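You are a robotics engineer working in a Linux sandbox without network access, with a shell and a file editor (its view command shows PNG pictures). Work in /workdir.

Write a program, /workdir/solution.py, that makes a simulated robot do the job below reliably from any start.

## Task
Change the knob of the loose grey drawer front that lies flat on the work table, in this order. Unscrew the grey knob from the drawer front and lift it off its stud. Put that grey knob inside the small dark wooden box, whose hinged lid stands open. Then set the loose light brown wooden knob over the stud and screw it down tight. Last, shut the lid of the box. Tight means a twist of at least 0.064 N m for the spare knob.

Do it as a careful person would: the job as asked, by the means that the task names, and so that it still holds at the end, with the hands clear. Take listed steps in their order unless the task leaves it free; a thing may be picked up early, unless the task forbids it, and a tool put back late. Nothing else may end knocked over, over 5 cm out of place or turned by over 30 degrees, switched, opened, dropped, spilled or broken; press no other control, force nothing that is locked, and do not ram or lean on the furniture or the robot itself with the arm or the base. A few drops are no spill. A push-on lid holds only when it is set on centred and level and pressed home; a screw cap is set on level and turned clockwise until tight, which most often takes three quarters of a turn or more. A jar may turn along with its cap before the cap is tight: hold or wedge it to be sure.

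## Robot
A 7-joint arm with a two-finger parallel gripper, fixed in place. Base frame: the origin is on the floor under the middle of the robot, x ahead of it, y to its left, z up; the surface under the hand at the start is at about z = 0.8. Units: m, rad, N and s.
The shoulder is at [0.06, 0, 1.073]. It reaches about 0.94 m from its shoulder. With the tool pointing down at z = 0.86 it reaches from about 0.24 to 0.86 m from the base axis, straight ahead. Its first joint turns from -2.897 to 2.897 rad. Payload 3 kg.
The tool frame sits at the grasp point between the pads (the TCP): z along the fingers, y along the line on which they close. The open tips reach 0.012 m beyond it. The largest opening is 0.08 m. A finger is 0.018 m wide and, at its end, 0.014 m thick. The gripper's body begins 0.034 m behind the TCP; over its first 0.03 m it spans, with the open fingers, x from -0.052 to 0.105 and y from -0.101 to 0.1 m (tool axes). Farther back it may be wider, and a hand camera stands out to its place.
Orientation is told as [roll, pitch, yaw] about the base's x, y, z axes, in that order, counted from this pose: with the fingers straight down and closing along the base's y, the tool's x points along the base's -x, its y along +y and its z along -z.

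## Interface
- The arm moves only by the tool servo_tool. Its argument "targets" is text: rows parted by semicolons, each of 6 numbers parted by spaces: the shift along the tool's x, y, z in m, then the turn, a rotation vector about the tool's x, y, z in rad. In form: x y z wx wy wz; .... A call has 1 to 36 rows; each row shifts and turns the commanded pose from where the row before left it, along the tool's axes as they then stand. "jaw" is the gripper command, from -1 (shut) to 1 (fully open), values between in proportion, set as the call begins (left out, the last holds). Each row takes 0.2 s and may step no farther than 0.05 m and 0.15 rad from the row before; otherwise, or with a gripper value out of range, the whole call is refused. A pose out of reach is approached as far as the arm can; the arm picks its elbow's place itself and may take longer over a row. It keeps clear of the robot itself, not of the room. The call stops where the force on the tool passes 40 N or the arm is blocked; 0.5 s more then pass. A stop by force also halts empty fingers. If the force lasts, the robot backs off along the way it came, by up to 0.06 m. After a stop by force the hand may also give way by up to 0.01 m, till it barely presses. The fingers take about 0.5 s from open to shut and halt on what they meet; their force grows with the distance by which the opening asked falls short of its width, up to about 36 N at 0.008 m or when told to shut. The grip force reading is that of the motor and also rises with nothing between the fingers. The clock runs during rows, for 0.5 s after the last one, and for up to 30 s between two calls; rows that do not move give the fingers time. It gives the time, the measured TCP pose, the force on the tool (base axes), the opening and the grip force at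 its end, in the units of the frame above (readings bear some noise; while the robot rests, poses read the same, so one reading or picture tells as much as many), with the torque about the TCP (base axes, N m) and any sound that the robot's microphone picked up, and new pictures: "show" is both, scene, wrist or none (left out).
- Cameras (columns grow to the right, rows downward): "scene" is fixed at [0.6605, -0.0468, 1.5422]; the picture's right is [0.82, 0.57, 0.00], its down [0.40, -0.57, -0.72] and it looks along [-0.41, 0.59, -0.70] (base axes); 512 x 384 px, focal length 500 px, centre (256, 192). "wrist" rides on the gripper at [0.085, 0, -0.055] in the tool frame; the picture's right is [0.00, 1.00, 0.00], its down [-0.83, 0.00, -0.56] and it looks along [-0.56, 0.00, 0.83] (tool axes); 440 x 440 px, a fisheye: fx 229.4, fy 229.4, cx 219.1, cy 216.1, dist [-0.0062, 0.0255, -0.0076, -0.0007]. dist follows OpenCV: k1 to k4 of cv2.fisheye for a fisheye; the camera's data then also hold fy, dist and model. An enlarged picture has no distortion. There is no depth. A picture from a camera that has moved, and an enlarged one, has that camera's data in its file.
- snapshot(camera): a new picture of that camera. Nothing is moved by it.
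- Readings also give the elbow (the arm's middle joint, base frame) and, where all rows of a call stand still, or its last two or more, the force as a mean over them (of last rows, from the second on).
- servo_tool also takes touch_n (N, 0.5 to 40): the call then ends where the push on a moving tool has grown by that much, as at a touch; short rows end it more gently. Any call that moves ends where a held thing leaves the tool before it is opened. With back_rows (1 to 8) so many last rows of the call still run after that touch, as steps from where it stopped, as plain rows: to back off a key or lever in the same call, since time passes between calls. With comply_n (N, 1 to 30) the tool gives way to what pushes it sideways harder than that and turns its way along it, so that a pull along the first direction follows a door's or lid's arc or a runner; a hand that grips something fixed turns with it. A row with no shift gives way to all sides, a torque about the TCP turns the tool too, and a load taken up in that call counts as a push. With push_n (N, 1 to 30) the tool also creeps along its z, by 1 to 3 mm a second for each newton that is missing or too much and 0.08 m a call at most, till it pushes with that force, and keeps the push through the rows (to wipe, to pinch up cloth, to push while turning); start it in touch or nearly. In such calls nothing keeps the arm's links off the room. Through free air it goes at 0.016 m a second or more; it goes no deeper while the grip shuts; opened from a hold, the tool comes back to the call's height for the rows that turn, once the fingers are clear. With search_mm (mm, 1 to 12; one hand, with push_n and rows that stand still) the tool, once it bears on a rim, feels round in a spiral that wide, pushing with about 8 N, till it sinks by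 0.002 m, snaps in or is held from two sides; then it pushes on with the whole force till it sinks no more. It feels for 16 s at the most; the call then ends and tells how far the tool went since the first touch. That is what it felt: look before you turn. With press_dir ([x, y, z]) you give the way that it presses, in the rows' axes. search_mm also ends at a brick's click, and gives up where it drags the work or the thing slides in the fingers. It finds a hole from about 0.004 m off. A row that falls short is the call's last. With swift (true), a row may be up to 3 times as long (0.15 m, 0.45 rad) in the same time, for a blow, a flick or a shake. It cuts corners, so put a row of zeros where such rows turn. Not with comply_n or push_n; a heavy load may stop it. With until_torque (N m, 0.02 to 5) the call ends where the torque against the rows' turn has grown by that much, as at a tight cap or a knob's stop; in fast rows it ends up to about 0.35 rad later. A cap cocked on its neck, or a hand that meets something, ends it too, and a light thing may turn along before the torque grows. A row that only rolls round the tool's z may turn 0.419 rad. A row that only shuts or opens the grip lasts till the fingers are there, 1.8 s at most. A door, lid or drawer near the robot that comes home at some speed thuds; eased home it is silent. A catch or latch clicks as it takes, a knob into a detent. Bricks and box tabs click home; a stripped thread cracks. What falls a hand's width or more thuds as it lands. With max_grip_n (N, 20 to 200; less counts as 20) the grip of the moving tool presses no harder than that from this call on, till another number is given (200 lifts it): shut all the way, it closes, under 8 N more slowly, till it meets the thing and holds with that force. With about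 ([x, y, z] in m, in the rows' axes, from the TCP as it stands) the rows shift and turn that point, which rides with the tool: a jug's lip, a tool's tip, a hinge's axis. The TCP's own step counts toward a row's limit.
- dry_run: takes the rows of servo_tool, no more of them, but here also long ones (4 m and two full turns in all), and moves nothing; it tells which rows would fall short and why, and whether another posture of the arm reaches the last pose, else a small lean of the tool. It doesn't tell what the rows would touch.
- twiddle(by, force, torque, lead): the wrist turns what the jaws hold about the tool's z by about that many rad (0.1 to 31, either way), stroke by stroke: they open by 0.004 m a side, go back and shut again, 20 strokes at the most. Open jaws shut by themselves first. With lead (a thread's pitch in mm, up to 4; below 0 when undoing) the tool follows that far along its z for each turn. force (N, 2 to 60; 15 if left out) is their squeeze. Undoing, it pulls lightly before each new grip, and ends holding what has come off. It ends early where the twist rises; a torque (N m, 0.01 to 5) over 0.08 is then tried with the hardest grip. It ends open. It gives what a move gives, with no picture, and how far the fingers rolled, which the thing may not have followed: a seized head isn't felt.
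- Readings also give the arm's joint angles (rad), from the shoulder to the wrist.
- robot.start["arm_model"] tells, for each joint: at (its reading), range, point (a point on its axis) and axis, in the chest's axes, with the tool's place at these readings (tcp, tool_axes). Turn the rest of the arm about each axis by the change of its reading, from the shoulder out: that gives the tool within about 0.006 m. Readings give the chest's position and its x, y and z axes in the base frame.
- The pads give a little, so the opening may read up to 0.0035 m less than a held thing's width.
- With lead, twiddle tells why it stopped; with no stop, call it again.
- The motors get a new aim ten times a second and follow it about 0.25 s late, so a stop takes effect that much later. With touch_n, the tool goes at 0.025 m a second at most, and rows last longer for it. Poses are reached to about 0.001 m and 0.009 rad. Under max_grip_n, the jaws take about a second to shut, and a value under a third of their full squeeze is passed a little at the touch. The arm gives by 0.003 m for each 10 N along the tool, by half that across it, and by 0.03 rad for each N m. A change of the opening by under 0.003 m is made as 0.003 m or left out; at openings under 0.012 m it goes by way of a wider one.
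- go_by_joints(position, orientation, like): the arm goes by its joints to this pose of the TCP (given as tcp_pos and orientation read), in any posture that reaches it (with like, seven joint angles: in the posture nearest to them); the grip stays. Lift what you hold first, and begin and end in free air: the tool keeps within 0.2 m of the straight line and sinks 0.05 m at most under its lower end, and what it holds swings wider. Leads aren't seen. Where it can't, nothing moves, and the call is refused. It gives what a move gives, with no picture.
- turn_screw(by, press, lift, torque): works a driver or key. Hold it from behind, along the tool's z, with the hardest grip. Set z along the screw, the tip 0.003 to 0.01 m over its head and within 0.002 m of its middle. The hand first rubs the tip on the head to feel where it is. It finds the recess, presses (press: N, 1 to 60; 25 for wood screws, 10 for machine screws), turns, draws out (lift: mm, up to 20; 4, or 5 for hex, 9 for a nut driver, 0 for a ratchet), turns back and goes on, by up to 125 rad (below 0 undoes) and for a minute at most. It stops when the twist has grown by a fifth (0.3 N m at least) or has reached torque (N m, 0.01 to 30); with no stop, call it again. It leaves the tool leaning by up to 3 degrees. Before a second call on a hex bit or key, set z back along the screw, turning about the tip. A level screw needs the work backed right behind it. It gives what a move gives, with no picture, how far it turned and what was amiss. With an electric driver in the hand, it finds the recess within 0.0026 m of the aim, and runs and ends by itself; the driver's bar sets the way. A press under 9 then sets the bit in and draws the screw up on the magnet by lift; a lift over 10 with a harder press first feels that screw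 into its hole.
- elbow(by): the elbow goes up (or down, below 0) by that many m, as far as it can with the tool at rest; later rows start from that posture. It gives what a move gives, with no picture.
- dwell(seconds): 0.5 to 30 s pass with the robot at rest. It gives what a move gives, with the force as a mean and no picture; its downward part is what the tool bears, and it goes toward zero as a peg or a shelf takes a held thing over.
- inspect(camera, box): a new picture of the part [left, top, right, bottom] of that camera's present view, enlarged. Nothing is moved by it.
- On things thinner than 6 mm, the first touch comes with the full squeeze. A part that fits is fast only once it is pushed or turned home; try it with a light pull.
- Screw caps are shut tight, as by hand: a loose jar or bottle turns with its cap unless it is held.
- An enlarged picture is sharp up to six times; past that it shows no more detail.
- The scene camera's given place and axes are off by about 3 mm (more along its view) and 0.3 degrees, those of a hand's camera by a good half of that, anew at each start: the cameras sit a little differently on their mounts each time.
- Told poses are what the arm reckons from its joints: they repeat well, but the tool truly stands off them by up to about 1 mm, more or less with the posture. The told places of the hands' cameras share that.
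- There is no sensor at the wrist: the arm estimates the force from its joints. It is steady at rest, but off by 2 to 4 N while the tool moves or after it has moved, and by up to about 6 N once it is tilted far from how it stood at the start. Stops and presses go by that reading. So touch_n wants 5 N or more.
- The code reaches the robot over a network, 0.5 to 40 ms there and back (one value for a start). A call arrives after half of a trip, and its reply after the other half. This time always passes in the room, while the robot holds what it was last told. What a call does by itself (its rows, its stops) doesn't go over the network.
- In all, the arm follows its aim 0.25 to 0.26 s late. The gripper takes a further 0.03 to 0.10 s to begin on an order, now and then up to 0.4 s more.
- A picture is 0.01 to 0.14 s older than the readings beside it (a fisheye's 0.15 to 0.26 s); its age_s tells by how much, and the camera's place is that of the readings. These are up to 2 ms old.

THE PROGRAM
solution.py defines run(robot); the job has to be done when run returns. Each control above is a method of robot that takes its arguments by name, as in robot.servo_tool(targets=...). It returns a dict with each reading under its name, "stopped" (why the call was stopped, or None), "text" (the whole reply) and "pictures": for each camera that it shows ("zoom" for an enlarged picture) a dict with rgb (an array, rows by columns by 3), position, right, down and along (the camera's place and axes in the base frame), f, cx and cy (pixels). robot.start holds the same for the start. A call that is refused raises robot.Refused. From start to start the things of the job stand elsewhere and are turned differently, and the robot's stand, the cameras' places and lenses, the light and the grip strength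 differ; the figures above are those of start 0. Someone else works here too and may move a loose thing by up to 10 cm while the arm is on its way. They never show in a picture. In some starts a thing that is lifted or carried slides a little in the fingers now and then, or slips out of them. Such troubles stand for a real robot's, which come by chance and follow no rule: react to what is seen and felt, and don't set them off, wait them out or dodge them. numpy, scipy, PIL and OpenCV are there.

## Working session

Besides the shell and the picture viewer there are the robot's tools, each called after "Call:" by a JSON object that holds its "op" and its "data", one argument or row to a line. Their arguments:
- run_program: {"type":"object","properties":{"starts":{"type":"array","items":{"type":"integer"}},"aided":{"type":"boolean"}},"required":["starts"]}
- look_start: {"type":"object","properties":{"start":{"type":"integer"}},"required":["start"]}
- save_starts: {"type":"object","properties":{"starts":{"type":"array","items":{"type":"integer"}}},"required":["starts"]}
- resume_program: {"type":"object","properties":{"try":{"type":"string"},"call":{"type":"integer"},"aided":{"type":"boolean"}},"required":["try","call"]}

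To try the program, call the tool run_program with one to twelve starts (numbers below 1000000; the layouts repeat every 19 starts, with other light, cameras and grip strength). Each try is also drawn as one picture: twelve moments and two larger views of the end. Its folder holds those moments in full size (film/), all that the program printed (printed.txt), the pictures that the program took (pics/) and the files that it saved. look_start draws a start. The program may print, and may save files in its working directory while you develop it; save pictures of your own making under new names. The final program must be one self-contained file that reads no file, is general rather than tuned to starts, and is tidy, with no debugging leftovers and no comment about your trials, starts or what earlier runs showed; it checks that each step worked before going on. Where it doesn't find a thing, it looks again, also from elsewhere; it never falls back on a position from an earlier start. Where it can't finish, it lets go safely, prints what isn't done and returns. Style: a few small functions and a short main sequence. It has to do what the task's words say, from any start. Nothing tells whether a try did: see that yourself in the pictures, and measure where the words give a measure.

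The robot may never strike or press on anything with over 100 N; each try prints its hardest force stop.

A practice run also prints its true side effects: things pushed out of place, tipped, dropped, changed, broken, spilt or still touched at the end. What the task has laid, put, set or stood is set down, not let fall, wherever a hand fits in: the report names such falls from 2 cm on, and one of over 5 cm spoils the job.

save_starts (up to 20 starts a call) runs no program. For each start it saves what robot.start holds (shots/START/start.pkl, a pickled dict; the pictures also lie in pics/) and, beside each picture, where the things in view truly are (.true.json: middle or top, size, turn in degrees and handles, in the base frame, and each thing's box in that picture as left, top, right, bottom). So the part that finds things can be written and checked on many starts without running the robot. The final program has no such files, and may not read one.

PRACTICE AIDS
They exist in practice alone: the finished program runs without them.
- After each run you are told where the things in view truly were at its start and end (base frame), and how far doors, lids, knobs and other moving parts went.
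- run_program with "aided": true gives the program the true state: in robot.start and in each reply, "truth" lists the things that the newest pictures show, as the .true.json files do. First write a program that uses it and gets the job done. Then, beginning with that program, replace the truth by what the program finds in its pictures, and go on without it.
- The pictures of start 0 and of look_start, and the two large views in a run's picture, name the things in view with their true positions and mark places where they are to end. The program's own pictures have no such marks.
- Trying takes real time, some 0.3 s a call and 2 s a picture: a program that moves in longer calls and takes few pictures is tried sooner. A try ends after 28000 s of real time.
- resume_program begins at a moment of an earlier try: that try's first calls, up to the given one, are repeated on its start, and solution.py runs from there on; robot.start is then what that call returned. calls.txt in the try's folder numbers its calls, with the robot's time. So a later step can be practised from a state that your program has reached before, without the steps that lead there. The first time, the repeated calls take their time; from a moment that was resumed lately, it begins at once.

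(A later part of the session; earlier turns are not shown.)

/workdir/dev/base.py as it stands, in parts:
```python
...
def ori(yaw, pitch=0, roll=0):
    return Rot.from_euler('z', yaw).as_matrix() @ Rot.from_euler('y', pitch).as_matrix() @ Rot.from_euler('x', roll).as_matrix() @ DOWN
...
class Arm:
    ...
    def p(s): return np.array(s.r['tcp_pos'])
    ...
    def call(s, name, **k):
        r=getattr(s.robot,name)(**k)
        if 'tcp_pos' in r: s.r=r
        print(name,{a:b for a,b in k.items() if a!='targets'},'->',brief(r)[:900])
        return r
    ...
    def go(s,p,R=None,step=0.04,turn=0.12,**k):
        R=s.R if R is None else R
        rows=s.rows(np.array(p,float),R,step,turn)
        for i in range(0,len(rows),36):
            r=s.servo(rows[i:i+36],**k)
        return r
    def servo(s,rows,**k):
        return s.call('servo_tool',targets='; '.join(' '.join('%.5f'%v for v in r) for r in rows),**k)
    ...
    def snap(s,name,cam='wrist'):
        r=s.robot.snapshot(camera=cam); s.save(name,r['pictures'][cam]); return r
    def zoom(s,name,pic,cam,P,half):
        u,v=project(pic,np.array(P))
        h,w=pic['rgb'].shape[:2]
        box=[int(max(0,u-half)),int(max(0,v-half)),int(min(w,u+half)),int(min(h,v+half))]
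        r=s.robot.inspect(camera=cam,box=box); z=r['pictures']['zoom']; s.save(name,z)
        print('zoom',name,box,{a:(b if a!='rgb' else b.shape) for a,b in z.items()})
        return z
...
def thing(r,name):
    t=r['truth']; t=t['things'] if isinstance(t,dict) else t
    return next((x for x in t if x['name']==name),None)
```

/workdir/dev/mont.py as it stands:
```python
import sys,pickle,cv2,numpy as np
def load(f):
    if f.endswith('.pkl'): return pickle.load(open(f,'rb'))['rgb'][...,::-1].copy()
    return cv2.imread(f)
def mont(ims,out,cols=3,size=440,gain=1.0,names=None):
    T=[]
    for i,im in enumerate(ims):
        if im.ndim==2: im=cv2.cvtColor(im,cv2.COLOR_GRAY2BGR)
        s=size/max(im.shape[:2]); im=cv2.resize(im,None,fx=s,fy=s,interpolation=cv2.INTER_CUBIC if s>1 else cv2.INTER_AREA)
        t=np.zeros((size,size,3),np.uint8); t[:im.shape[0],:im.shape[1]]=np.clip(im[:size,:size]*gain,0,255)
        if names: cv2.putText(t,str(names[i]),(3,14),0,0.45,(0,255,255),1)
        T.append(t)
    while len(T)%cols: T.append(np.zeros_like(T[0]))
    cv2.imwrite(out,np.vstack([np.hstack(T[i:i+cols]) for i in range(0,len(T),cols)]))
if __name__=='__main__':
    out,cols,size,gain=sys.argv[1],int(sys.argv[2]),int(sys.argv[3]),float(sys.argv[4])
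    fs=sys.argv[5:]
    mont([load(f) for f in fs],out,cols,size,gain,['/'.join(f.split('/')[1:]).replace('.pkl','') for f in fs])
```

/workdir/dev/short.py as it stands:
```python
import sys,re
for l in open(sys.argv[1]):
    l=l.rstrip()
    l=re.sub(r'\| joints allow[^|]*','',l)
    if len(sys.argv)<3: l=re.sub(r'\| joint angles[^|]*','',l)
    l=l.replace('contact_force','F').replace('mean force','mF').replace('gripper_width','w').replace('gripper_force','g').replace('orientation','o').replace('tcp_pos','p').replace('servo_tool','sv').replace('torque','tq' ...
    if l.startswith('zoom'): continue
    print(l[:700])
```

Call:
{"op": "resume_program", "data": {
  "try": "005_start0",
  "call": 264,
  "aided": true
}}

```text
start 0: the program ran to its end; ended at 598 s after 140 calls; force stops 0; side effects: knob is still touched; picture: runs/006_start0/film.png
truly, at the start (base frame, m): spare drawer front middle [0.251, 0.583, 0.82], turned 135.0 degrees; wooden knob middle [0.251, 0.583, 0.845], turned 135.0 degrees; keepsake box middle [0.518, 0.392, 0.837], turned 55.0 degrees; keepsake box lid middle [0.464, 0.43, 0.925], turned to 100.0 degrees (shut 0.0, open 100.0); linen spray bottle trigger middle [0.495, 0.707, 0.98], turned to -0.0 degrees (shut 0.0, open 20.0)
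truly, at the end (base frame, m): spare drawer front middle [0.251, 0.583, 0.82], turned 134.0 degrees; wooden knob middle [0.53, 0.384, 0.825], turned -112.0 degrees; keepsake box middle [0.518, 0.392, 0.837], turned 55.0 degrees; keepsake box lid middle [0.464, 0.43, 0.925], turned to 100.0 degrees (shut 0.0, open 100.0); spare knob middle [0.251, 0.583, 0.845], turned -164.0 degrees; cleaning sponge middle [0.29, 0.771, 0.816]; linen spray bottle trigger middle [0.495, 0.707, 0.98], turned to -0.0 degrees (shut 0.0, open 20.0); linen spray bottle middle [0.516, 0.728, 0.912], turned 45.0 degrees; desk fan speed dial middle [0.385, 0.873, 0.847], turned to 0.0 degrees (shut 0.0, open 120.0); pressing mat middle [0.039, 0.902, 0.806], turned 45.0 degrees; desk fan middle [0.435, 0.923, 0.999], turned -45.0 degrees; linen dresser mat middle [0.039, 0.904, 0.813], its own corners [[0.044, 0.668, 0.815], [0.257, 0.875, 0.813], [0.037, 1.117, 0.815], [-0.176, 0.912, 0.813]], 100% lying open; desk fan vanes middle [0.406, 0.893, 1.065], turned to 0.0 degrees (shut 0.0, open 180.0); paint brush middle [0.661, 0.562, 0.808], turned 133.0 degrees; surface cleaner bottle trigger middle [0.589, 0.773, 1.025], turned to -0.0 degrees (shut 0.0, open 20.0); wood chip middle [0.611, 0.364, 0.802], turned 150.0 degrees
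truly, parts that move: keepsake box lid turns from 0 (shut) to 100 (open) degrees: 100 at the start, 100 to 100 on the way, 100 at the end; linen spray bottle trigger turns from 0 (shut) to 20 (open) degrees: -0 at the start, -0 to -0 on the way, -0 at the end; desk fan speed dial turns from 0 (shut) to 120 (open) degrees: 0 at the start, 0 to 0 on the way, 0 at the end; desk fan vanes turns from 0 (shut) to 180 (open) degrees: 0 at the start, 0 to 0 on the way, 0 at the end; surface cleaner bottle trigger turns from 0 (shut) to 20 (open) degrees: -0 at the start, -0 to -0 on the way, -0 at the end
, 0.7, -0.7] | mean force: [1.65, 0.53, -0.71] | torque: [-0.06, -0.04, -0.04] | gripper_width: 0.05 | gripper_force: 0.1 | joint angles: [1.009, 0.508, 0.253, 1.974, -0.202, 0.681, 0.93] | joints allow a turn about the tool's z of: [1.92, -5.061]
servo_tool {} -> t: 594.4 | tcp_pos: [0.2509, 0.5832, 0.8566] | orientation: [-0.003, 0.0, -2.679] | contact_force: [2.2, 0.1, -0.1] | torque: [-0.05, 0.04, 0.09] | gripper_width: 0.05 | gripper_force: 0.0 | joint angles: [0.494, 0.688, 0.81, 1.939, -0.684, 0.81, -1.918] | joints allow a turn about the tool's z of: [5.061, -1.92]
servo_tool {'jaw': -1, 'max_grip_n': 20} -> t: 595.8 | tcp_pos: [0.251, 0.5832, 0.8564] | orientation: [0.004, 0.0, -2.681] | contact_force: [0.4, -0.7, 0.1] | mean force: [0.89, -0.42, 0.61] | torque: [-0.01, -0.06, 0.1] | gripper_width: 0.0351 | gripper_force: 17.5 | joint angles: [0.499, 0.688, 0.806, 1.936, -0.684, 0.817, -1.915] | joints allow a turn about the tool's z of: [5.061, -1.92]
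servo_tool {'until_torque': 0.25} -> t: 598.2 | tcp_pos: [0.2514, 0.5832, 0.8562] | orientation: [0.0, 0.0, 0.464] | contact_force: [0.6, -1.2, 0.9] | mean force: [1.21, -0.45, 0.66] | torque: [0.16, -0.09, 0.07] | gripper_width: 0.035 | gripper_force: 17.1 | joint angles: [1.004, 0.51, 0.257, 1.974, -0.197, 0.682, 0.92] | joints allow a turn about the tool's z of: [1.92, -5.061] | stopped in row 10: the torque grew by the amount asked; the commanded pose is now the measured one
   T spare drawer front [0.251, 0.583, 0.82] 134.0 0
   T spare knob [0.251, 0.583, 0.845] -164.0 0
   T spare drawer front [0.251, 0.583, 0.82] 134.0 0
   T spare knob [0.251, 0.583, 0.845] -164.0 0
t: 598.2
tcp_pos: [0.2514, 0.5832, 0.8562]
orientation: [0.0, 0.0, 0.464]
contact_force: [0.6, -1.2, 0.9]
mean force: [1.21, -0.45, 0.66]
torque: [0.16, -0.09, 0.07]
gripper_width: 0.035
gripper_force: 17.1
joint angles: [1.004, 0.51, 0.257, 1.974, -0.197, 0.682, 0.92]
elbow: [0.162, 0.2001, 1.31]
joints allow a turn about the tool's z of: [1.92, -5.061]
chest position: [0.0001, 0.0, 1.0729]
chest axes: [[1.0, 0.0, 0.0], [0.0, 1.0, 0.0], [0.0, 0.0, 1.0]]
stopped in row 10: the torque grew by the amount asked; the commanded pose is now the measured one
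zoom k8z [160, 217, 280, 337] {'position': array([0.1742, 0.5439, 0.9126]), 'right': array([-0.4481,  0.894 ,  0.0009]), 'down': array([0.7395, 0.37  , 0.5623]), 'along': array([ 0.5023,  0.2527, -0.8269]), 'f': 741.2, 'cx': 216.3, 'cy': -3.1, 'age_s': 0.168, 'rgb': (440, 440, 3)}
```

```bash
cd /workdir; R=runs/006_start0; python3 dev/short.py $R/printed.txt | head -34; echo ...;  python3 dev/short.py $R/printed.txt | grep -A2 "until_t" | grep -v "^--\|jaw" | cut -c1-220 | tail -45; python3 dev/mont.py pics/m.png 3 440 1.5 $R/k6z.pkl $R/k7z.pkl $R/k8z.pkl; tail -2 $R/calls.txt
```

```text
sv {} -> t: 372.6 | p: [0.2501 0.5836 0.8685] | o: [0.003 0.0 -2.681] | F: [1.8 -0.2 0.3] | tq: [0.08 0.03 -0.12] | w: 0.0347 | g: 28.2 
sv {} -> t: 373.7 | p: [0.2504 0.5837 0.8686] | o: [0.002 0.0 -2.683] | F: [1.8 -0.1 0.2] | mF: [1.82 -0.11 0.22] | tq: [0.07 0.04 -0.12] | w: 0.0347 | g: 28.1 
sv {'touch_n': 5} -> t: 375.5 | p: [0.2505 0.5837 0.8654] | o: [0.0 0.0 -2.683] | F: [1.3 -1.3 1.1] | tq: [0.08 0.17 0.07] | w: 0.0347 | g: 27.5 | stopped in row 6: the force on the tool changed by as much as was asked; the commanded pose now lies on the row's line as far along as the tool got
   T spare drawer front [0.25 0.584 0.82] 136.0 0
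   T spare knob [0.25 0.584 0.857] -163.0 0
sv {'until_tq': 0.25} -> t: 378.1 | p: [0.2505 0.5836 0.8651] | o: [-0.002 0.0 0.466] | F: [0.2 0.0 0.4] | mF: [0.29 0.25 -0.17] | tq: [0.11 -0.11 0.03] | w: 0.0347 | g: 27.9 
   T spare drawer front [0.25 0.584 0.82] 136.0 0
   T spare knob [0.25 0.584 0.856] 18.0 0
sv {} -> t: 379.7 | p: [0.2513 0.5836 0.8695] | o: [-0.002 0.0 0.457] | F: [-0.3 -1.0 -5.7] | mF: [-0.3 -0.91 -5.6] | tq: [0.17 -0.08 0.13] | w: 0.0347 | g: 28.2 
   T spare drawer front [0.251 0.584 0.824] 136.0 0
   T spare knob [0.251 0.584 0.861] 17.0 0
sv {} -> t: 381.2 | p: [0.2511 0.5838 0.865] | o: [0.0 0.0 0.457] | F: [-0.9 -0.1 -1.3] | mF: [-1.0 -0.46 -1.96] | tq: [0.0 -0.22 0.15] | w: 0.0347 | g: 28.4 
sv {'jaw': 0.25} -> t: 382.2 | p: [0.2511 0.5839 0.8651] | o: [0.0 0.0 0.457] | F: [-0.9 0.0 -0.7] | mF: [-0.89 0.01 -0.77] | tq: [-0.02 -0.22 0.14] | w: 0.0497 | g: 0.1 
sv {} -> t: 384.5 | p: [0.2512 0.5837 0.8645] | o: [0.003 -0.003 -2.677] | F: [2.0 0.9 -0.7] | tq: [0.02 0.16 0.14] | w: 0.0497 | g: 0.1 
sv {'jaw': -1 'max_grip_n': 20} -> t: 385.8 | p: [0.2511 0.5838 0.8646] | o: [0.003 -0.003 -2.679] | F: [1.9 0.9 -0.6] | mF: [1.93 0.88 -0.63] | tq: [0.02 0.16 0.14] | w: 0.0349 | g: 17.4 
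sv {'until_tq': 0.25} -> t: 388.4 | p: [0.2519 0.5836 0.8642] | o: [0.0 0.0 0.459] | F: [1.9 -0.2 0.4] | mF: [1.95 0.0 0.58] | tq: [0.06 0.17 0.18] | w: 0.0349 | g: 16.9 
   T spare drawer front [0.251 0.583 0.82] 136.0 0
   T spare knob [0.251 0.583 0.856] -163.0 0
sv {} -> t: 389.9 | p: [0.2508 0.5836 0.8694] | o: [0.0 0.0 0.459] | F: [1.4 -1.0 -5.7] | mF: [1.56 -0.66 -5.5] | tq: [0.13 0.01 0.1] | w: 0.0349 | g: 17.4 
   T spare drawer front [0.25 0.583 0.825] 136.0 0
   T spare knob [0.25 0.583 0.861] -163.0 0
sv {} -> t: 391.4 | p: [0.2507 0.5837 0.8644] | o: [0.0 0.0 0.459] | F: [1.1 -1.3 -0.5] | mF: [1.06 -1.56 -0.92] | tq: [0.13 -0.07 0.16] | w: 0.0349 | g: 17.2 
sv {'jaw': 0.25} -> t: 392.2 | p: [0.251 0.5838 0.8649] | o: [0.0 -0.002 0.459] | F: [1.4 -1.4 -0.5] | mF: [1.43 -1.27 0.01] | tq: [0.08 0.11 0.12] | w: 0.0499 | g: 0.1 
sv {} -> t: 394.5 | p: [0.2509 0.5834 0.8647] | o: [0.004 0.002 -2.679] | F: [0.3 0.4 -0.1] | tq: [-0.06 -0.17 0.05] | w: 0.0499 | g: 0.1 
sv {'jaw': -1 'max_grip_n': 20} -> t: 395.8 | p: [0.2508 0.5836 0.8646] | o: [0.004 0.002 -2.679] | F: [0.3 0.1 0.4] | mF: [0.23 0.05 0.35] | tq: [-0.02 -0.11 0.09] | w: 0.0348 | g: 21.0 
sv {'until_tq': 0.25} -> t: 398.4 | p: [0.251 0.5837 0.8644] | o: [0.0 0.002 0.461] | F: [0.1 -0.8 0.9] | mF: [0.18 -0.68 0.98] | tq: [0.16 -0.09 0.03] | w: 0.0348 | g: 21.0 
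   T spare drawer front [0.251 0.584 0.82] 136.0 0
   T spare knob [0.251 0.584 0.856] 18.0 0
sv {'jaw': 0.25} -> t: 399.3 | p: [0.251 0.5837 0.8644] | o: [0.0 0.002 0.461] | F: [0.4 -0.9 0.8] | mF: [0.37 -0.92 0.85] | tq: [0.13 -0.11 0.05] | w: 0.0498 | g: 0.0 
sv {} -> t: 401.7 | p: [0.2507 0.5834 0.8641] | o: [0.002 0.002 -2.679] | F: [2.9 -1.7 -1.3] | tq: [0.26 0.25 -0.01] | w: 0.0498 | g: 0.1 
sv {'jaw': -1 'max_grip_n': 20} -> t: 403.0 | p: [0.2506 0.5836 0.8642] | o: [0.002 0.002 -2.679] | F: [3.0 -1.7 -1.3] | mF: [2.97 -1.68 -1.2] | tq: [0.23 0.28 0.01] | w: 0.035 | g: 17.7 
sv {'until_tq': 0.25} -> t: 405.5 | p: [0.2516 0.5833 0.8643] | o: [0.0 0.002 0.459] | F: [2.7 -3.5 0.9] | mF: [2.27 -3.53 1.22] | tq: [0.32 0.07 -0.02] | w: 0.035 | g: 18.0 
sv {'jaw': 0.25} -> t: 406.9 | p: [0.2515 0.5834 0.8643] | o: [0.0 0.0 0.461] | F: [1.4 -1.7 0.9] | mF: [1.48 -1.86 0.84] | tq: [0.28 0.06 -0.01] | w: 0.05 | g: 0.0 
sv {} -> t: 409.2 | p: [0.2511 0.5838 0.8645] | o: [0.005 0.004 -2.676] | F: [0.9 1.1 0.8] | tq: [-0.07 -0.04 -0.06] | w: 0.05 | g: 0.1 
...
sv {'until_tq': 0.25} -> t: 452.3 | p: [0.2516 0.5836 0.8619] | o: [0.0 0.0 0.461] | F: [1.3 -0.6 1.6] | mF: [0.72 0.3 1.48] | tq: [-0.13 0.02 0.16] | w: 0.035 | g: 17.2 
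sv {} -> t: 455.5 | p: [0.2508 0.5834 0.862] | o: [0.003 0.002 -2.677] | F: [-0.2 1.0 0.1] | tq: [-0.12 -0.16 0.03] | w: 0.05 | g: 0.0 
sv {'until_tq': 0.25} -> t: 459.4 | p: [0.2518 0.5833 0.8619] | o: [0.002 -0.002 0.456] | F: [0.5 -3.6 -1.3] | mF: [0.72 -3.14 -0.16] | tq: [0.29 -0.05 0.16] | w: 0.035 | g: 17.6 
sv {} -> t: 462.7 | p: [0.2509 0.584 0.8619] | o: [0.004 0.0 -2.679] | F: [1.2 -0.7 -0.9] | tq: [0.14 -0.04 0.12] | w: 0.05 | g: 0.1 
sv {'until_tq': 0.25} -> t: 466.7 | p: [0.2509 0.5835 0.8617] | o: [0.0 0.0 0.459] | F: [0.4 -0.9 -0.5] | mF: [0.23 -0.95 0.0] | tq: [0.24 0.11 0.11] | w: 0.035 | g: 17.1 
sv {} -> t: 470.0 | p: [0.2512 0.583 0.8612] | o: [-0.003 0.0 -2.676] | F: [0.1 -0.2 -0.2] | tq: [0.05 0.04 -0.01] | w: 0.05 | g: 0.0 
sv {'until_tq': 0.25} -> t: 473.8 | p: [0.2515 0.5836 0.8611] | o: [0.002 0.0 0.457] | F: [1.3 0.2 0.3] | mF: [1.04 0.28 0.43] | tq: [0.06 0.15 0.02] | w: 0.035 | g: 16.9 
sv {} -> t: 477.1 | p: [0.2505 0.5838 0.8609] | o: [0.004 0.0 -2.679] | F: [0.9 1.3 0.0] | tq: [0.02 -0.08 0.03] | w: 0.05 | g: 0.1 
sv {'until_tq': 0.25} -> t: 481.7 | p: [0.2507 0.5839 0.8608] | o: [0.0 0.0 0.459] | F: [1.4 -0.8 0.3] | mF: [2.0 -1.06 0.5] | tq: [0.14 0.11 0.06] | w: 0.035 | g: 17.2 
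sv {} -> t: 485.7 | p: [0.2508 0.5838 0.8614] | o: [0.005 0.004 -2.679] | F: [1.1 -0.1 1.9] | tq: [0.07 -0.04 0.07] | w: 0.05 | g: 0.0 
sv {'until_tq': 0.25} -> t: 489.6 | p: [0.2507 0.5838 0.8612] | o: [0.002 0.002 0.459] | F: [-0.3 0.8 0.1] | mF: [-0.68 0.7 0.31] | tq: [-0.18 -0.04 0.04] | w: 0.0349 | g: 20.8 
sv {} -> t: 492.9 | p: [0.2507 0.584 0.8605] | o: [0.001 -0.003 -2.679] | F: [1.1 -0.2 0.7] | tq: [-0.02 -0.07 -0.02] | w: 0.0499 | g: 0.1 
sv {'until_tq': 0.25} -> t: 496.7 | p: [0.2516 0.5838 0.8605] | o: [0.002 -0.002 0.459] | F: [-1.0 0.5 0.9] | mF: [-0.79 0.54 0.84] | tq: [-0.03 -0.17 0.17] | w: 0.035 | g: 17.9 
sv {} -> t: 500.0 | p: [0.2515 0.5837 0.8605] | o: [0.004 0.004 -2.679] | F: [0.5 -1.0 1.1] | tq: [0.13 -0.13 0.06] | w: 0.05 | g: 0.0 
sv {'until_tq': 0.25} -> t: 503.8 | p: [0.2516 0.5835 0.8603] | o: [0.0 0.002 0.459] | F: [0.7 -1.2 1.3] | mF: [0.29 -0.9 1.49] | tq: [-0.07 -0.07 0.07] | w: 0.035 | g: 17.5 
sv {} -> t: 507.1 | p: [0.251 0.5837 0.86] | o: [0.003 0.002 -2.674] | F: [-0.8 -1.0 0.8] | tq: [0.25 -0.17 -0.03] | w: 0.05 | g: 0.0 
sv {'until_tq': 0.25} -> t: 511.4 | p: [0.2515 0.5833 0.8597] | o: [0.002 0.002 0.461] | F: [1.6 -0.6 1.0] | mF: [1.29 -0.55 0.96] | tq: [0.11 -0.01 -0.03] | w: 0.035 | g: 17.6 
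sv {} -> t: 514.6 | p: [0.2515 0.5834 0.8599] | o: [0.004 0.005 -2.679] | F: [2.7 1.5 -0.4] | tq: [-0.13 0.18 0.02] | w: 0.05 | g: 0.2 
sv {'until_tq': 0.25} -> t: 519.0 | p: [0.2517 0.5836 0.8598] | o: [0.002 -0.003 0.459] | F: [-0.6 0.4 0.7] | mF: [-0.37 0.32 0.8] | tq: [-0.01 -0.16 -0.02] | w: 0.035 | g: 21.5 
sv {} -> t: 522.2 | p: [0.2516 0.5839 0.8593] | o: [0.005 0.002 -2.677] | F: [-0.2 -1.4 -0.2] | tq: [0.16 -0.17 0.04] | w: 0.05 | g: 0.1 
sv {'until_tq': 0.25} -> t: 526.1 | p: [0.2512 0.5834 0.8593] | o: [0.002 0.0 0.455] | F: [0.5 1.0 0.2] | mF: [-0.02 0.94 0.54] | tq: [-0.14 -0.09 0.0] | w: 0.035 | g: 17.1 
sv {} -> t: 529.4 | p: [0.2508 0.5833 0.8592] | o: [0.003 0.0 -2.677] | F: [-0.3 -1.2 -0.9] | tq: [0.24 -0.16 -0.01] | w: 0.05 | g: 0.0 
sv {'until_tq': 0.25} -> t: 533.6 | p: [0.2512 0.5832 0.8592] | o: [0.001 0.0 0.459] | F: [2.8 0.8 -0.2] | mF: [2.71 0.79 -0.11] | tq: [-0.24 -0.14 -0.12] | w: 0.035 | g: 21.1 
sv {} -> t: 536.9 | p: [0.2509 0.5838 0.8587] | o: [0.002 0.005 -2.679] | F: [1.6 -0.5 0.0] | tq: [0.26 0.06 -0.03] | w: 0.05 | g: 0.0 
sv {'until_tq': 0.25} -> t: 541.0 | p: [0.2513 0.5838 0.8585] | o: [0.002 -0.002 0.461] | F: [1.7 -2.3 0.3] | mF: [1.1 -2.27 0.7] | tq: [0.03 0.1 0.1] | w: 0.0351 | g: 17.0 
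sv {} -> t: 544.4 | p: [0.2513 0.584 0.8582] | o: [0.002 0.004 -2.679] | F: [-0.6 -2.3 0.9] | tq: [0.16 -0.34 0.02] | w: 0.05 | g: 0.1 
sv {'until_tq': 0.25} -> t: 548.3 | p: [0.2518 0.5832 0.858] | o: [0.0 0.0 0.455] | F: [1.1 -1.6 0.7] | mF: [1.34 -1.22 1.25] | tq: [-0.03 -0.06 -0.02] | w: 0.0351 | g: 16.4 
sv {} -> t: 551.3 | p: [0.2512 0.5834 0.8584] | o: [0.0 0.003 -2.677] | F: [0.4 0.3 -0.3] | tq: [0.0 -0.12 0.06] | w: 0.05 | g: 0.1 
sv {'until_tq': 0.25} -> t: 555.2 | p: [0.2509 0.5839 0.8583] | o: [0.002 0.0 0.459] | F: [-0.1 -2.2 -0.7] | mF: [-0.1 -1.81 -0.54] | tq: [0.24 -0.06 0.04] | w: 0.035 | g: 20.9 
sv {} -> t: 558.5 | p: [0.2507 0.5839 0.8575] | o: [0.002 0.002 -2.678] | F: [1.2 -1.3 0.8] | tq: [0.09 -0.01 0.07] | w: 0.05 | g: 0.1 
sv {'until_tq': 0.25} -> t: 562.3 | p: [0.2512 0.5832 0.8576] | o: [0.0 -0.004 0.461] | F: [3.7 -0.5 0.8] | mF: [3.39 -0.66 1.38] | tq: [0.11 -0.01 0.08] | w: 0.035 | g: 21.1 
sv {} -> t: 565.6 | p: [0.2514 0.5836 0.8578] | o: [0.002 0.002 -2.678] | F: [1.8 -0.6 -1.3] | tq: [0.18 0.1 -0.01] | w: 0.05 | g: 0.2 
sv {'until_tq': 0.25} -> t: 569.4 | p: [0.2507 0.5837 0.8575] | o: [0.002 0.0 0.462] | F: [1.3 0.2 -0.5] | mF: [0.53 0.17 -0.33] | tq: [0.03 0.21 0.0] | w: 0.035 | g: 21.6 
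sv {} -> t: 572.7 | p: [0.2509 0.5837 0.857] | o: [0.007 -0.001 -2.675] | F: [0.0 1.8 0.9] | tq: [-0.01 -0.09 -0.01] | w: 0.05 | g: 0.1 
sv {'until_tq': 0.25} -> t: 577.1 | p: [0.2512 0.5833 0.857] | o: [0.002 0.0 0.459] | F: [1.7 -1.4 0.5] | mF: [2.44 -1.53 0.72] | tq: [0.13 0.09 0.07] | w: 0.035 | g: 21.2 
sv {} -> t: 580.1 | p: [0.251 0.5831 0.8571] | o: [0.007 -0.002 -2.675] | F: [1.8 -1.8 0.2] | tq: [0.27 0.07 0.06] | w: 0.05 | g: 0.0 
sv {'until_tq': 0.25} -> t: 584.0 | p: [0.2509 0.5836 0.8572] | o: [0.0 -0.003 0.461] | F: [0.7 0.8 -0.8] | mF: [0.57 0.68 -0.39] | tq: [-0.03 0.05 -0.05] | w: 0.035 | g: 17.5 
   T spare drawer front [0.251 0.584 0.82] 134.0 0
   T spare knob [0.251 0.584 0.846] -167.0 0
sv {'until_tq': 0.25} -> t: 591.1 | p: [0.2518 0.5838 0.8565] | o: [-0.002 -0.005 0.457] | F: [2.8 -0.6 -0.7] | mF: [2.6 -1.21 -0.19] | tq: [-0.11 0.03 -0.07] | w: 0.0351 | g: 17.3 
   T spare drawer front [0.251 0.583 0.82] 134.0 0
   T spare knob [0.251 0.583 0.845] 13.0 0
sv {'until_tq': 0.25} -> t: 598.2 | p: [0.2514 0.5832 0.8562] | o: [0.0 0.0 0.464] | F: [0.6 -1.2 0.9] | mF: [1.21 -0.45 0.66] | tq: [0.16 -0.09 0.07] | w: 0.035 | g: 17.1 | stopped in row 10: the tq grew by the amount a
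   T spare drawer front [0.251 0.583 0.82] 134.0 0
   T spare knob [0.251 0.583 0.845] -164.0 0
403 598.3 s snapshot
404 598.3 s inspect
Traceback (most recent call last):
  File "/workdir/dev/short.py", line 8, in <module>
    print(l[:700])
    ~~~~~^^^^^^^^^
BrokenPipeError: [Errno 32] Broken pipe
```

View /workdir/pics/m.png

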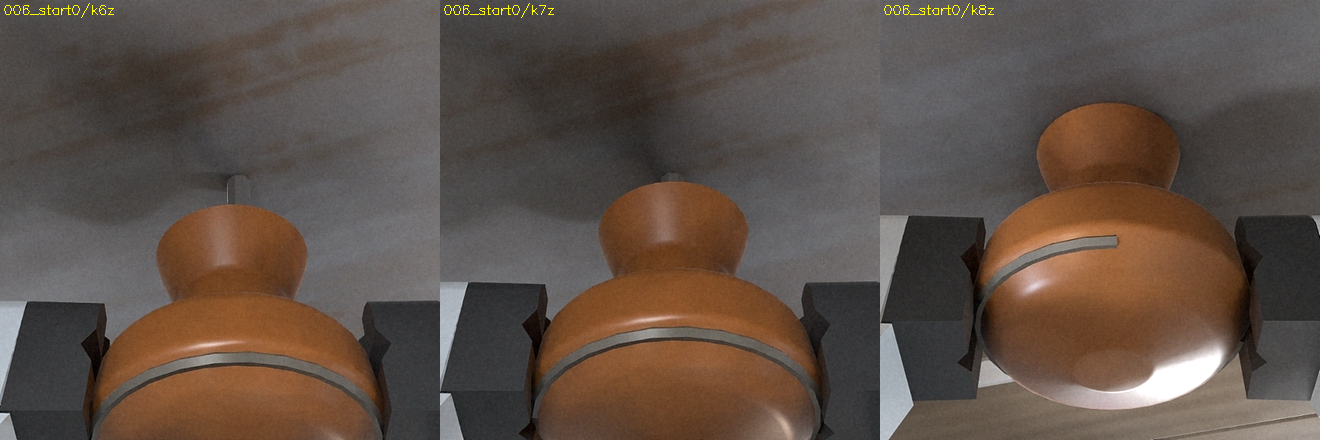

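```bash
cd /workdir; cat > dev/e6.py <<'E'
def tr(a,cam='wrist'):
    r=a.robot.snapshot(camera=cam)
    print('   T',[(thing(r,n)['centre'],thing(r,n)['yaw']) for n in ('spare drawer front','spare knob')])
    return r
def run(robot):
    a=Arm(robot)
    Z=np.zeros(6)
    a.servo([Z]*1,jaw=0.25)
    a.servo([[0,0,0,0,0,-0.393]]*4)
    a.servo([Z]*3)
    a.servo([Z]*3,jaw=-1,max_grip_n=20); tr(a)
    for i in range(10):
        a.servo([[0,0,0,0,0,0.015]]*2+[Z]*4); tr(a)
    a.servo([Z]*3,jaw=0.25); tr(a)
    a.servo([[0,0,0,0,0,-0.3]]*1)
    a.servo([Z]*3)
    a.servo([Z]*3,jaw=-1,max_grip_n=20); tr(a)
    a.servo([[0,0,0,0,0,0.02]]*15,until_torque=0.15); tr(a)
    a.servo([Z]*3,jaw=0.25); tr(a)
    a.call('twiddle',by=1.0,force=15,torque=0.12,lead=0.7); tr(a)
E
cat dev/base.py dev/e6.py > solution.py
```

```text
(no output)
```

Call:
{"op": "resume_program", "data": {
  "try": "006_start0",
  "call": 404,
  "aided": true
}}

```text
start 0: the program ran to its end; ended at 641 s after 37 calls; force stops 0; side effects: none; picture: runs/007_start0/film.png
truly, at the start (base frame, m): spare drawer front middle [0.251, 0.583, 0.82], turned 135.0 degrees; wooden knob middle [0.251, 0.583, 0.845], turned 135.0 degrees; keepsake box middle [0.518, 0.392, 0.837], turned 55.0 degrees; keepsake box lid middle [0.464, 0.43, 0.925], turned to 100.0 degrees (shut 0.0, open 100.0); linen spray bottle trigger middle [0.495, 0.707, 0.98], turned to -0.0 degrees (shut 0.0, open 20.0)
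truly, at the end (base frame, m): spare drawer front middle [0.25, 0.583, 0.82], turned 127.0 degrees; wooden knob middle [0.53, 0.384, 0.825], turned -112.0 degrees; keepsake box middle [0.518, 0.392, 0.837], turned 55.0 degrees; keepsake box lid middle [0.464, 0.43, 0.925], turned to 100.0 degrees (shut 0.0, open 100.0); spare knob middle [0.25, 0.583, 0.845], turned -171.0 degrees; cleaning sponge middle [0.29, 0.771, 0.816]; linen spray bottle trigger middle [0.495, 0.707, 0.98], turned to -0.0 degrees (shut 0.0, open 20.0); linen spray bottle middle [0.516, 0.728, 0.912], turned 45.0 degrees; desk fan speed dial middle [0.385, 0.873, 0.847], turned to 0.0 degrees (shut 0.0, open 120.0); pressing mat middle [0.039, 0.902, 0.806], turned 45.0 degrees; linen dresser mat middle [0.039, 0.904, 0.813], its own corners [[0.044, 0.668, 0.815], [0.257, 0.875, 0.813], [0.037, 1.117, 0.815], [-0.176, 0.912, 0.813]], 100% lying open; desk fan middle [0.435, 0.923, 0.999], turned -45.0 degrees; desk fan vanes middle [0.406, 0.893, 1.065], turned to 0.0 degrees (shut 0.0, open 180.0); paint brush middle [0.661, 0.562, 0.808], turned 133.0 degrees; surface cleaner bottle trigger middle [0.589, 0.773, 1.025], turned to -0.0 degrees (shut 0.0, open 20.0); wood chip middle [0.611, 0.364, 0.802], turned 150.0 degrees
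truly, parts that move: keepsake box lid turns from 0 (shut) to 100 (open) degrees: 100 at the start, 100 to 100 on the way, 100 at the end; linen spray bottle trigger turns from 0 (shut) to 20 (open) degrees: -0 at the start, -0 to -0 on the way, -0 at the end; desk fan speed dial turns from 0 (shut) to 120 (open) degrees: 0 at the start, 0 to 0 on the way, 0 at the end; desk fan vanes turns from 0 (shut) to 180 (open) degrees: 0 at the start, 0 to 0 on the way, 0 at the end; surface cleaner bottle trigger turns from 0 (shut) to 20 (open) degrees: -0 at the start, -0 to -0 on the way, -0 at the end
: 0.05 | gripper_force: 0.1 | joint angles: [0.733, 0.569, 0.541, 1.963, -0.435, 0.723, -0.504] | joints allow a turn about the tool's z of: [3.491, -3.491]
servo_tool {} -> t: 624.4 | tcp_pos: [0.2512, 0.5831, 0.8562] | orientation: [-0.002, -0.002, 2.035] | contact_force: [0.8, -0.2, -1.0] | mean force: [0.79, -0.11, -0.95] | torque: [0.11, -0.1, 0.06] | gripper_width: 0.05 | gripper_force: 0.2 | joint angles: [0.733, 0.569, 0.541, 1.962, -0.433, 0.723, -0.499] | joints allow a turn about the tool's z of: [3.491, -3.491]
servo_tool {'jaw': -1, 'max_grip_n': 20} -> t: 626.1 | tcp_pos: [0.2511, 0.583, 0.8564] | orientation: [0.0, -0.002, 2.035] | contact_force: [1.1, -0.6, -0.8] | mean force: [0.9, -0.5, -0.7] | torque: [0.19, -0.13, -0.03] | gripper_width: 0.0347 | gripper_force: 21.2 | joint angles: [0.733, 0.569, 0.541, 1.962, -0.431, 0.724, -0.501] | joints allow a turn about the tool's z of: [3.491, -3.491]
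   T [([0.251, 0.583, 0.82], 129.0), ([0.251, 0.583, 0.845], -170.0)]
servo_tool {'until_torque': 0.15} -> t: 627.2 | tcp_pos: [0.2511, 0.5831, 0.8564] | orientation: [0.0, -0.002, 2.018] | contact_force: [1.6, -0.2, -0.6] | torque: [0.2, -0.03, -0.13] | gripper_width: 0.0345 | gripper_force: 21.0 | joint angles: [0.737, 0.569, 0.539, 1.963, -0.429, 0.723, -0.485] | joints allow a turn about the tool's z of: [3.491, -3.491] | stopped in row 3: the torque grew by the amount asked; the commanded pose is now the measured one
   T [([0.251, 0.583, 0.82], 129.0), ([0.251, 0.583, 0.845], -170.0)]
servo_tool {'jaw': 0.25} -> t: 628.5 | tcp_pos: [0.2511, 0.5831, 0.8564] | orientation: [0.0, -0.002, 2.018] | contact_force: [1.8, -0.3, -0.6] | mean force: [1.7, -0.3, -0.64] | torque: [0.19, -0.02, -0.09] | gripper_width: 0.0495 | gripper_force: 0.0 | joint angles: [0.737, 0.569, 0.539, 1.963, -0.429, 0.723, -0.485] | joints allow a turn about the tool's z of: [3.491, -3.491]
   T [([0.251, 0.583, 0.82], 129.0), ([0.251, 0.583, 0.845], -170.0)]
twiddle {'by': 1.0, 'force': 15, 'torque': 0.12, 'lead': 0.7} -> t: 641.1 | tcp_pos: [0.2506, 0.5833, 0.8563] | orientation: [0.0, -0.003, 1.916] | contact_force: [2.0, -1.6, 0.7] | mean force: [2.0, -1.64, 0.69] | torque: [0.32, 0.02, -0.05] | gripper_width: 0.0536 | gripper_force: 0.1 | joint angles: [0.752, 0.564, 0.522, 1.963, -0.412, 0.717, -0.393] | fingers rolled: 0.035 | strokes: 2 | stopped: the twist at the wrist rose to the torque asked for
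   T [([0.25, 0.583, 0.82], 127.0), ([0.25, 0.583, 0.845], -171.0)]
```

```bash
cd /workdir; R=runs/007_start0; python3 dev/short.py $R/printed.txt | cut -c1-330; tail -1 $R/calls.txt
```

```text
sv {'jaw': 0.25} -> t: 599.3 | p: [0.2513 0.5831 0.8564] | o: [0.0 0.0 0.464] | F: [0.8 -1.3 0.8] | mF: [0.75 -1.24 0.85] | tq: [0.16 -0.08 0.08] | w: 0.05 | g: 0.0 
sv {} -> t: 600.7 | p: [0.2513 0.5831 0.8568] | o: [0.0 -0.002 2.042] | F: [0.0 -0.8 -0.8] | tq: [0.13 -0.26 0.07] | w: 0.05 | g: 0.0 
sv {} -> t: 601.9 | p: [0.2514 0.5832 0.8563] | o: [0.004 0.0 2.037] | F: [1.0 -0.7 0.2] | mF: [1.02 -0.59 0.09] | tq: [0.1 0.07 0.1] | w: 0.05 | g: 0.2 
sv {'jaw': -1 'max_grip_n': 20} -> t: 603.6 | p: [0.2513 0.5832 0.8564] | o: [0.004 0.0 2.037] | F: [0.8 -1.0 0.0] | mF: [0.85 -0.93 0.13] | tq: [0.16 0.04 0.09] | w: 0.0347 | g: 17.2 
   T [([0.251 0.583 0.82] 134.0) ([0.251 0.583 0.845] -164.0)]
sv {} -> t: 605.3 | p: [0.2512 0.5833 0.8564] | o: [0.002 0.0 2.016] | F: [1.0 -0.7 0.9] | mF: [1.11 -0.62 0.92] | tq: [0.14 -0.08 0.31] | w: 0.0347 | g: 17.3 
   T [([0.251 0.583 0.82] 134.0) ([0.251 0.583 0.845] -165.0)]
sv {} -> t: 607.1 | p: [0.2511 0.5833 0.8563] | o: [0.002 0.0 1.986] | F: [2.4 1.3 0.6] | mF: [2.49 1.27 0.69] | tq: [-0.05 0.2 0.23] | w: 0.0347 | g: 17.2 
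   T [([0.251 0.583 0.82] 133.0) ([0.251 0.583 0.845] -166.0)]
sv {} -> t: 608.9 | p: [0.2511 0.5832 0.8563] | o: [0.002 0.0 1.956] | F: [1.0 -3.4 0.9] | mF: [1.07 -3.22 1.03] | tq: [0.29 -0.08 0.14] | w: 0.0347 | g: 17.7 
   T [([0.251 0.583 0.82] 132.0) ([0.251 0.583 0.845] -167.0)]
sv {} -> t: 610.6 | p: [0.2509 0.5832 0.8563] | o: [0.002 0.0 1.927] | F: [1.0 -0.5 0.0] | mF: [1.04 -0.54 0.11] | tq: [0.14 -0.08 0.34] | w: 0.0347 | g: 17.8 
   T [([0.251 0.583 0.82] 131.0) ([0.251 0.583 0.845] -168.0)]
sv {} -> t: 612.4 | p: [0.2509 0.5831 0.8563] | o: [0.0 0.0 1.897] | F: [2.6 0.3 0.7] | mF: [2.52 0.36 0.82] | tq: [-0.08 0.21 0.25] | w: 0.0347 | g: 18.4 
   T [([0.251 0.583 0.82] 130.0) ([0.251 0.583 0.845] -169.0)]
sv {} -> t: 614.1 | p: [0.2508 0.5832 0.8563] | o: [0.0 -0.002 1.869] | F: [3.1 -0.3 -0.1] | mF: [3.02 -0.3 -0.08] | tq: [0.15 0.26 0.2] | w: 0.0347 | g: 18.3 
   T [([0.251 0.583 0.82] 129.0) ([0.251 0.583 0.845] -170.0)]
sv {} -> t: 615.9 | p: [0.2509 0.5832 0.8563] | o: [0.0 -0.002 1.838] | F: [1.3 -0.2 0.6] | mF: [1.31 -0.17 0.48] | tq: [0.02 0.12 0.19] | w: 0.0348 | g: 18.3 
   T [([0.251 0.583 0.82] 129.0) ([0.251 0.583 0.845] -170.0)]
sv {} -> t: 617.6 | p: [0.2508 0.5833 0.8563] | o: [0.0 -0.002 1.806] | F: [1.9 -0.1 0.8] | mF: [1.89 -0.2 0.81] | tq: [0.11 -0.08 0.27] | w: 0.0349 | g: 18.3 
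   T [([0.251 0.583 0.82] 129.0) ([0.251 0.583 0.845] -170.0)]
sv {} -> t: 619.4 | p: [0.2508 0.5835 0.8563] | o: [-0.002 -0.001 1.775] | F: [1.7 -0.5 0.4] | mF: [1.78 -0.55 0.34] | tq: [0.13 0.03 0.4] | w: 0.035 | g: 18.5 
   T [([0.251 0.583 0.82] 129.0) ([0.251 0.583 0.845] -170.0)]
sv {} -> t: 621.2 | p: [0.2508 0.5835 0.8563] | o: [-0.002 -0.002 1.744] | F: [1.8 0.1 2.5] | mF: [1.59 -0.09 2.46] | tq: [0.1 0.06 0.24] | w: 0.035 | g: 18.5 
   T [([0.251 0.583 0.82] 129.0) ([0.251 0.583 0.845] -170.0)]
sv {'jaw': 0.25} -> t: 622.5 | p: [0.251 0.5834 0.8562] | o: [0.0 -0.002 1.737] | F: [2.7 -0.2 1.2] | mF: [2.44 -0.16 1.54] | tq: [0.13 0.25 -0.09] | w: 0.05 | g: 0.0 
   T [([0.251 0.583 0.82] 129.0) ([0.251 0.583 0.845] -170.0)]
sv {} -> t: 623.3 | p: [0.2511 0.5829 0.8562] | o: [-0.002 0.0 2.04] | F: [1.0 0.5 -1.0] | tq: [-0.01 -0.08 -0.01] | w: 0.05 | g: 0.1 
sv {} -> t: 624.4 | p: [0.2512 0.5831 0.8562] | o: [-0.002 -0.002 2.035] | F: [0.8 -0.2 -1.0] | mF: [0.79 -0.11 -0.95] | tq: [0.11 -0.1 0.06] | w: 0.05 | g: 0.2 
sv {'jaw': -1 'max_grip_n': 20} -> t: 626.1 | p: [0.2511 0.583 0.8564] | o: [0.0 -0.002 2.035] | F: [1.1 -0.6 -0.8] | mF: [0.9 -0.5 -0.7] | tq: [0.19 -0.13 -0.03] | w: 0.0347 | g: 21.2 
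   T [([0.251 0.583 0.82] 129.0) ([0.251 0.583 0.845] -170.0)]
sv {'until_tq': 0.15} -> t: 627.2 | p: [0.2511 0.5831 0.8564] | o: [0.0 -0.002 2.018] | F: [1.6 -0.2 -0.6] | tq: [0.2 -0.03 -0.13] | w: 0.0345 | g: 21.0 | stopped in row 3: the tq grew by the amount asked; the commanded pose is now the measured one
   T [([0.251 0.583 0.82] 129.0) ([0.251 0.583 0.845] -170.0)]
sv {'jaw': 0.25} -> t: 628.5 | p: [0.2511 0.5831 0.8564] | o: [0.0 -0.002 2.018] | F: [1.8 -0.3 -0.6] | mF: [1.7 -0.3 -0.64] | tq: [0.19 -0.02 -0.09] | w: 0.0495 | g: 0.0 
   T [([0.251 0.583 0.82] 129.0) ([0.251 0.583 0.845] -170.0)]
twiddle {'by': 1.0 'force': 15 'tq': 0.12 'lead': 0.7} -> t: 641.1 | p: [0.2506 0.5833 0.8563] | o: [0.0 -0.003 1.916] | F: [2.0 -1.6 0.7] | mF: [2.0 -1.64 0.69] | tq: [0.32 0.02 -0.05] | w: 0.0536 | g: 0.1 | fingers rolled: 0.035 | strokes: 2 | stopped: the twist at the wrist rose to the tq asked for
   T [([0.25 0.583 0.82] 127.0) ([0.25 0.583 0.845] -171.0)]
441 641.1 s snapshot
```

```bash
cd /workdir; cat > dev/e7.py <<'E'
def tr(a,cam='wrist'):
    r=a.robot.snapshot(camera=cam)
    l=thing(r,'keepsake box lid'); b=thing(r,'keepsake box')
    print('   T',l and l['now'],b and (b['centre'],b['yaw'],b['tilt']))
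    return r
def run(robot):
    a=Arm(robot)
    Z=np.zeros(6)
    B=np.array([0.518,0.392,0.8]); n=np.array([0.82,-0.574,0]); up=np.array([0,0,1.])
    H=np.array([0.476,0.421,0.875])
    psi=np.arctan2(-n[1],-n[0])
    def L(deg,u,v):
        t=np.radians(deg); return H+u*(np.cos(t)*n+np.sin(t)*up)+v*(-np.sin(t)*n+np.cos(t)*up)
    a.go([a.p[0],a.p[1],1.05])
    a.go(L(100,.11,.005)+[0,0,.06],ori(psi),jaw=0.25)
    r=a.snap('b1'); a.zoom('b1z',r['pictures']['wrist'],'wrist',L(100,.11,.005),50)
    a.go(L(100,.11,.005)+[0,0,.06]-0.12*n,ori(psi))
    r=a.snap('b2'); a.zoom('b2z',r['pictures']['wrist'],'wrist',L(100,.11,.005),50)
    r=a.snap('s','scene'); a.zoom('sz',r['pictures']['scene'],'scene',L(100,.11,.005),30)
    a.go(L(100,.11,.03)+[0,0,.04],ori(psi),jaw=-1)
    a.go(L(100,.095,.03),ori(psi),step=0.01)
    for d in (90,80,70,60,45):
        a.go(L(d,.095,.022),ori(psi),step=0.005); tr(a,'scene')
    a.call('dwell',seconds=2); tr(a,'scene')
E
cat dev/base.py dev/e7.py > solution.py
```

```text
(no output)
```

Call:
{"op": "resume_program", "data": {
  "try": "007_start0",
  "call": 441,
  "aided": true
}}

```text
start 0: the program ran to its end; ended at 659 s after 23 calls; force stops 0; side effects: none; picture: runs/008_start0/film.png
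truly, at the start (base frame, m): spare drawer front middle [0.251, 0.583, 0.82], turned 135.0 degrees; wooden knob middle [0.251, 0.583, 0.845], turned 135.0 degrees; keepsake box middle [0.518, 0.392, 0.837], turned 55.0 degrees; keepsake box lid middle [0.464, 0.43, 0.925], turned to 100.0 degrees (shut 0.0, open 100.0); linen spray bottle trigger middle [0.495, 0.707, 0.98], turned to -0.0 degrees (shut 0.0, open 20.0)
truly, at the end (base frame, m): spare drawer front middle [0.25, 0.583, 0.82], turned 127.0 degrees; keepsake box middle [0.518, 0.392, 0.837], turned 55.0 degrees; keepsake box lid middle [0.518, 0.391, 0.882], turned to -0.0 degrees (shut 0.0, open 100.0); wood chip middle [0.611, 0.364, 0.802], turned 150.0 degrees; wood chip middle [0.518, 0.232, 0.802], turned 62.0 degrees; sanding block middle [0.693, 0.353, 0.815], turned 140.0 degrees; paint brush middle [0.661, 0.562, 0.808], turned 133.0 degrees; pine offcut middle [0.661, 0.166, 0.809], turned 135.0 degrees; linen spray bottle trigger middle [0.495, 0.707, 0.98], turned to -0.0 degrees (shut 0.0, open 20.0); spare knob middle [0.25, 0.583, 0.845], turned -171.0 degrees; linen spray bottle middle [0.516, 0.728, 0.912], turned 45.0 degrees; rinsing jar middle [0.711, 0.689, 0.867], turned 45.0 degrees; paint jar middle [0.806, 0.594, 0.851], turned -45.0 degrees; stirring stick middle [0.873, 0.435, 0.802], turned 138.0 degrees; surface cleaner bottle trigger middle [0.589, 0.773, 1.025], turned to -0.0 degrees (shut 0.0, open 20.0); surface cleaner bottle middle [0.615, 0.799, 0.935], turned 45.0 degrees
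truly, parts that move: keepsake box lid turns from 0 (shut) to 100 (open) degrees: 100 at the start, -0 to 100 on the way, -0 at the end; linen spray bottle trigger turns from 0 (shut) to 20 (open) degrees: -0 at the start, -0 to -0 on the way, -0 at the end; desk fan speed dial turns from 0 (shut) to 120 (open) degrees: 0 at the start, 0 to 0 on the way, 0 at the end; desk fan vanes turns from 0 (shut) to 180 (open) degrees: 0 at the start, 0 to 0 on the way, 0 at the end; surface cleaner bottle trigger turns from 0 (shut) to 20 (open) degrees: -0 at the start, -0 to -0 on the way, -0 at the end
.534] | contact_force: [1.2, -0.4, 1.1] | torque: [0.13, 0.08, 0.03] | gripper_width: 0.0 | gripper_force: 27.7 | joint angles: [0.339, 0.279, 0.555, 2.042, -0.195, 0.874, -1.529] | joints allow a turn about the tool's z of: [3.665, -2.618]
servo_tool {} -> t: 651.0 | tcp_pos: [0.4583, 0.4332, 0.97] | orientation: [-0.005, -0.002, 2.534] | contact_force: [-0.8, 1.1, 2.3] | torque: [-0.08, -0.09, 0.02] | gripper_width: 0.0 | gripper_force: 27.8 | joint angles: [0.304, 0.271, 0.546, 2.039, -0.178, 0.873, -1.585] | joints allow a turn about the tool's z of: [3.665, -2.443]
   T 90.2 ([0.518, 0.392, 0.837], 55.0, 0)
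servo_tool {} -> t: 652.3 | tcp_pos: [0.4722, 0.4238, 0.9719] | orientation: [0.003, 0.002, 2.529] | contact_force: [-0.4, 0.9, -2.3] | torque: [-0.11, -0.05, 0.1] | gripper_width: 0.0 | gripper_force: 28.1 | joint angles: [0.29, 0.279, 0.536, 2.018, -0.183, 0.894, -1.604] | joints allow a turn about the tool's z of: [3.84, -2.443]
   T 79.0 ([0.518, 0.392, 0.837], 55.0, 0)
servo_tool {} -> t: 653.7 | tcp_pos: [0.485, 0.4142, 0.9719] | orientation: [0.003, 0.002, 2.527] | contact_force: [0.1, 1.8, 0.4] | torque: [-0.12, 0.11, 0.0] | gripper_width: 0.0 | gripper_force: 27.9 | joint angles: [0.272, 0.284, 0.527, 2.009, -0.183, 0.897, -1.63] | joints allow a turn about the tool's z of: [3.84, -2.443]
   T 68.5 ([0.518, 0.392, 0.837], 55.0, 0)
servo_tool {} -> t: 655.0 | tcp_pos: [0.4991, 0.4042, 0.9687] | orientation: [-0.004, -0.002, 2.538] | contact_force: [-0.2, 0.2, 0.1] | torque: [-0.14, -0.09, 0.05] | gripper_width: 0.0 | gripper_force: 27.6 | joint angles: [0.251, 0.295, 0.517, 2.004, -0.183, 0.885, -1.672] | joints allow a turn about the tool's z of: [3.84, -2.443] | heard: thud
   T -0.0 ([0.518, 0.392, 0.837], 55.0, 0)
servo_tool {} -> t: 656.8 | tcp_pos: [0.5193, 0.3919, 0.9569] | orientation: [-0.004, -0.002, 2.529] | contact_force: [0.4, 0.5, 0.6] | torque: [-0.19, -0.17, 0.09] | gripper_width: 0.0 | gripper_force: 27.9 | joint angles: [0.236, 0.33, 0.497, 1.986, -0.201, 0.869, -1.689] | joints allow a turn about the tool's z of: [3.84, -2.443]
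   T -0.0 ([0.518, 0.392, 0.837], 55.0, 0)
dwell {'seconds': 2} -> t: 659.3 | tcp_pos: [0.5192, 0.3919, 0.9569] | orientation: [-0.004, -0.002, 2.529] | contact_force: [0.4, 0.5, 0.6] | mean force: [0.42, 0.46, 0.55] | torque: [-0.18, -0.17, 0.09] | gripper_width: 0.0 | gripper_force: 28.0 | joint angles: [0.237, 0.33, 0.497, 1.986, -0.201, 0.869, -1.689]
   T -0.0 ([0.518, 0.392, 0.837], 55.0, 0)
```

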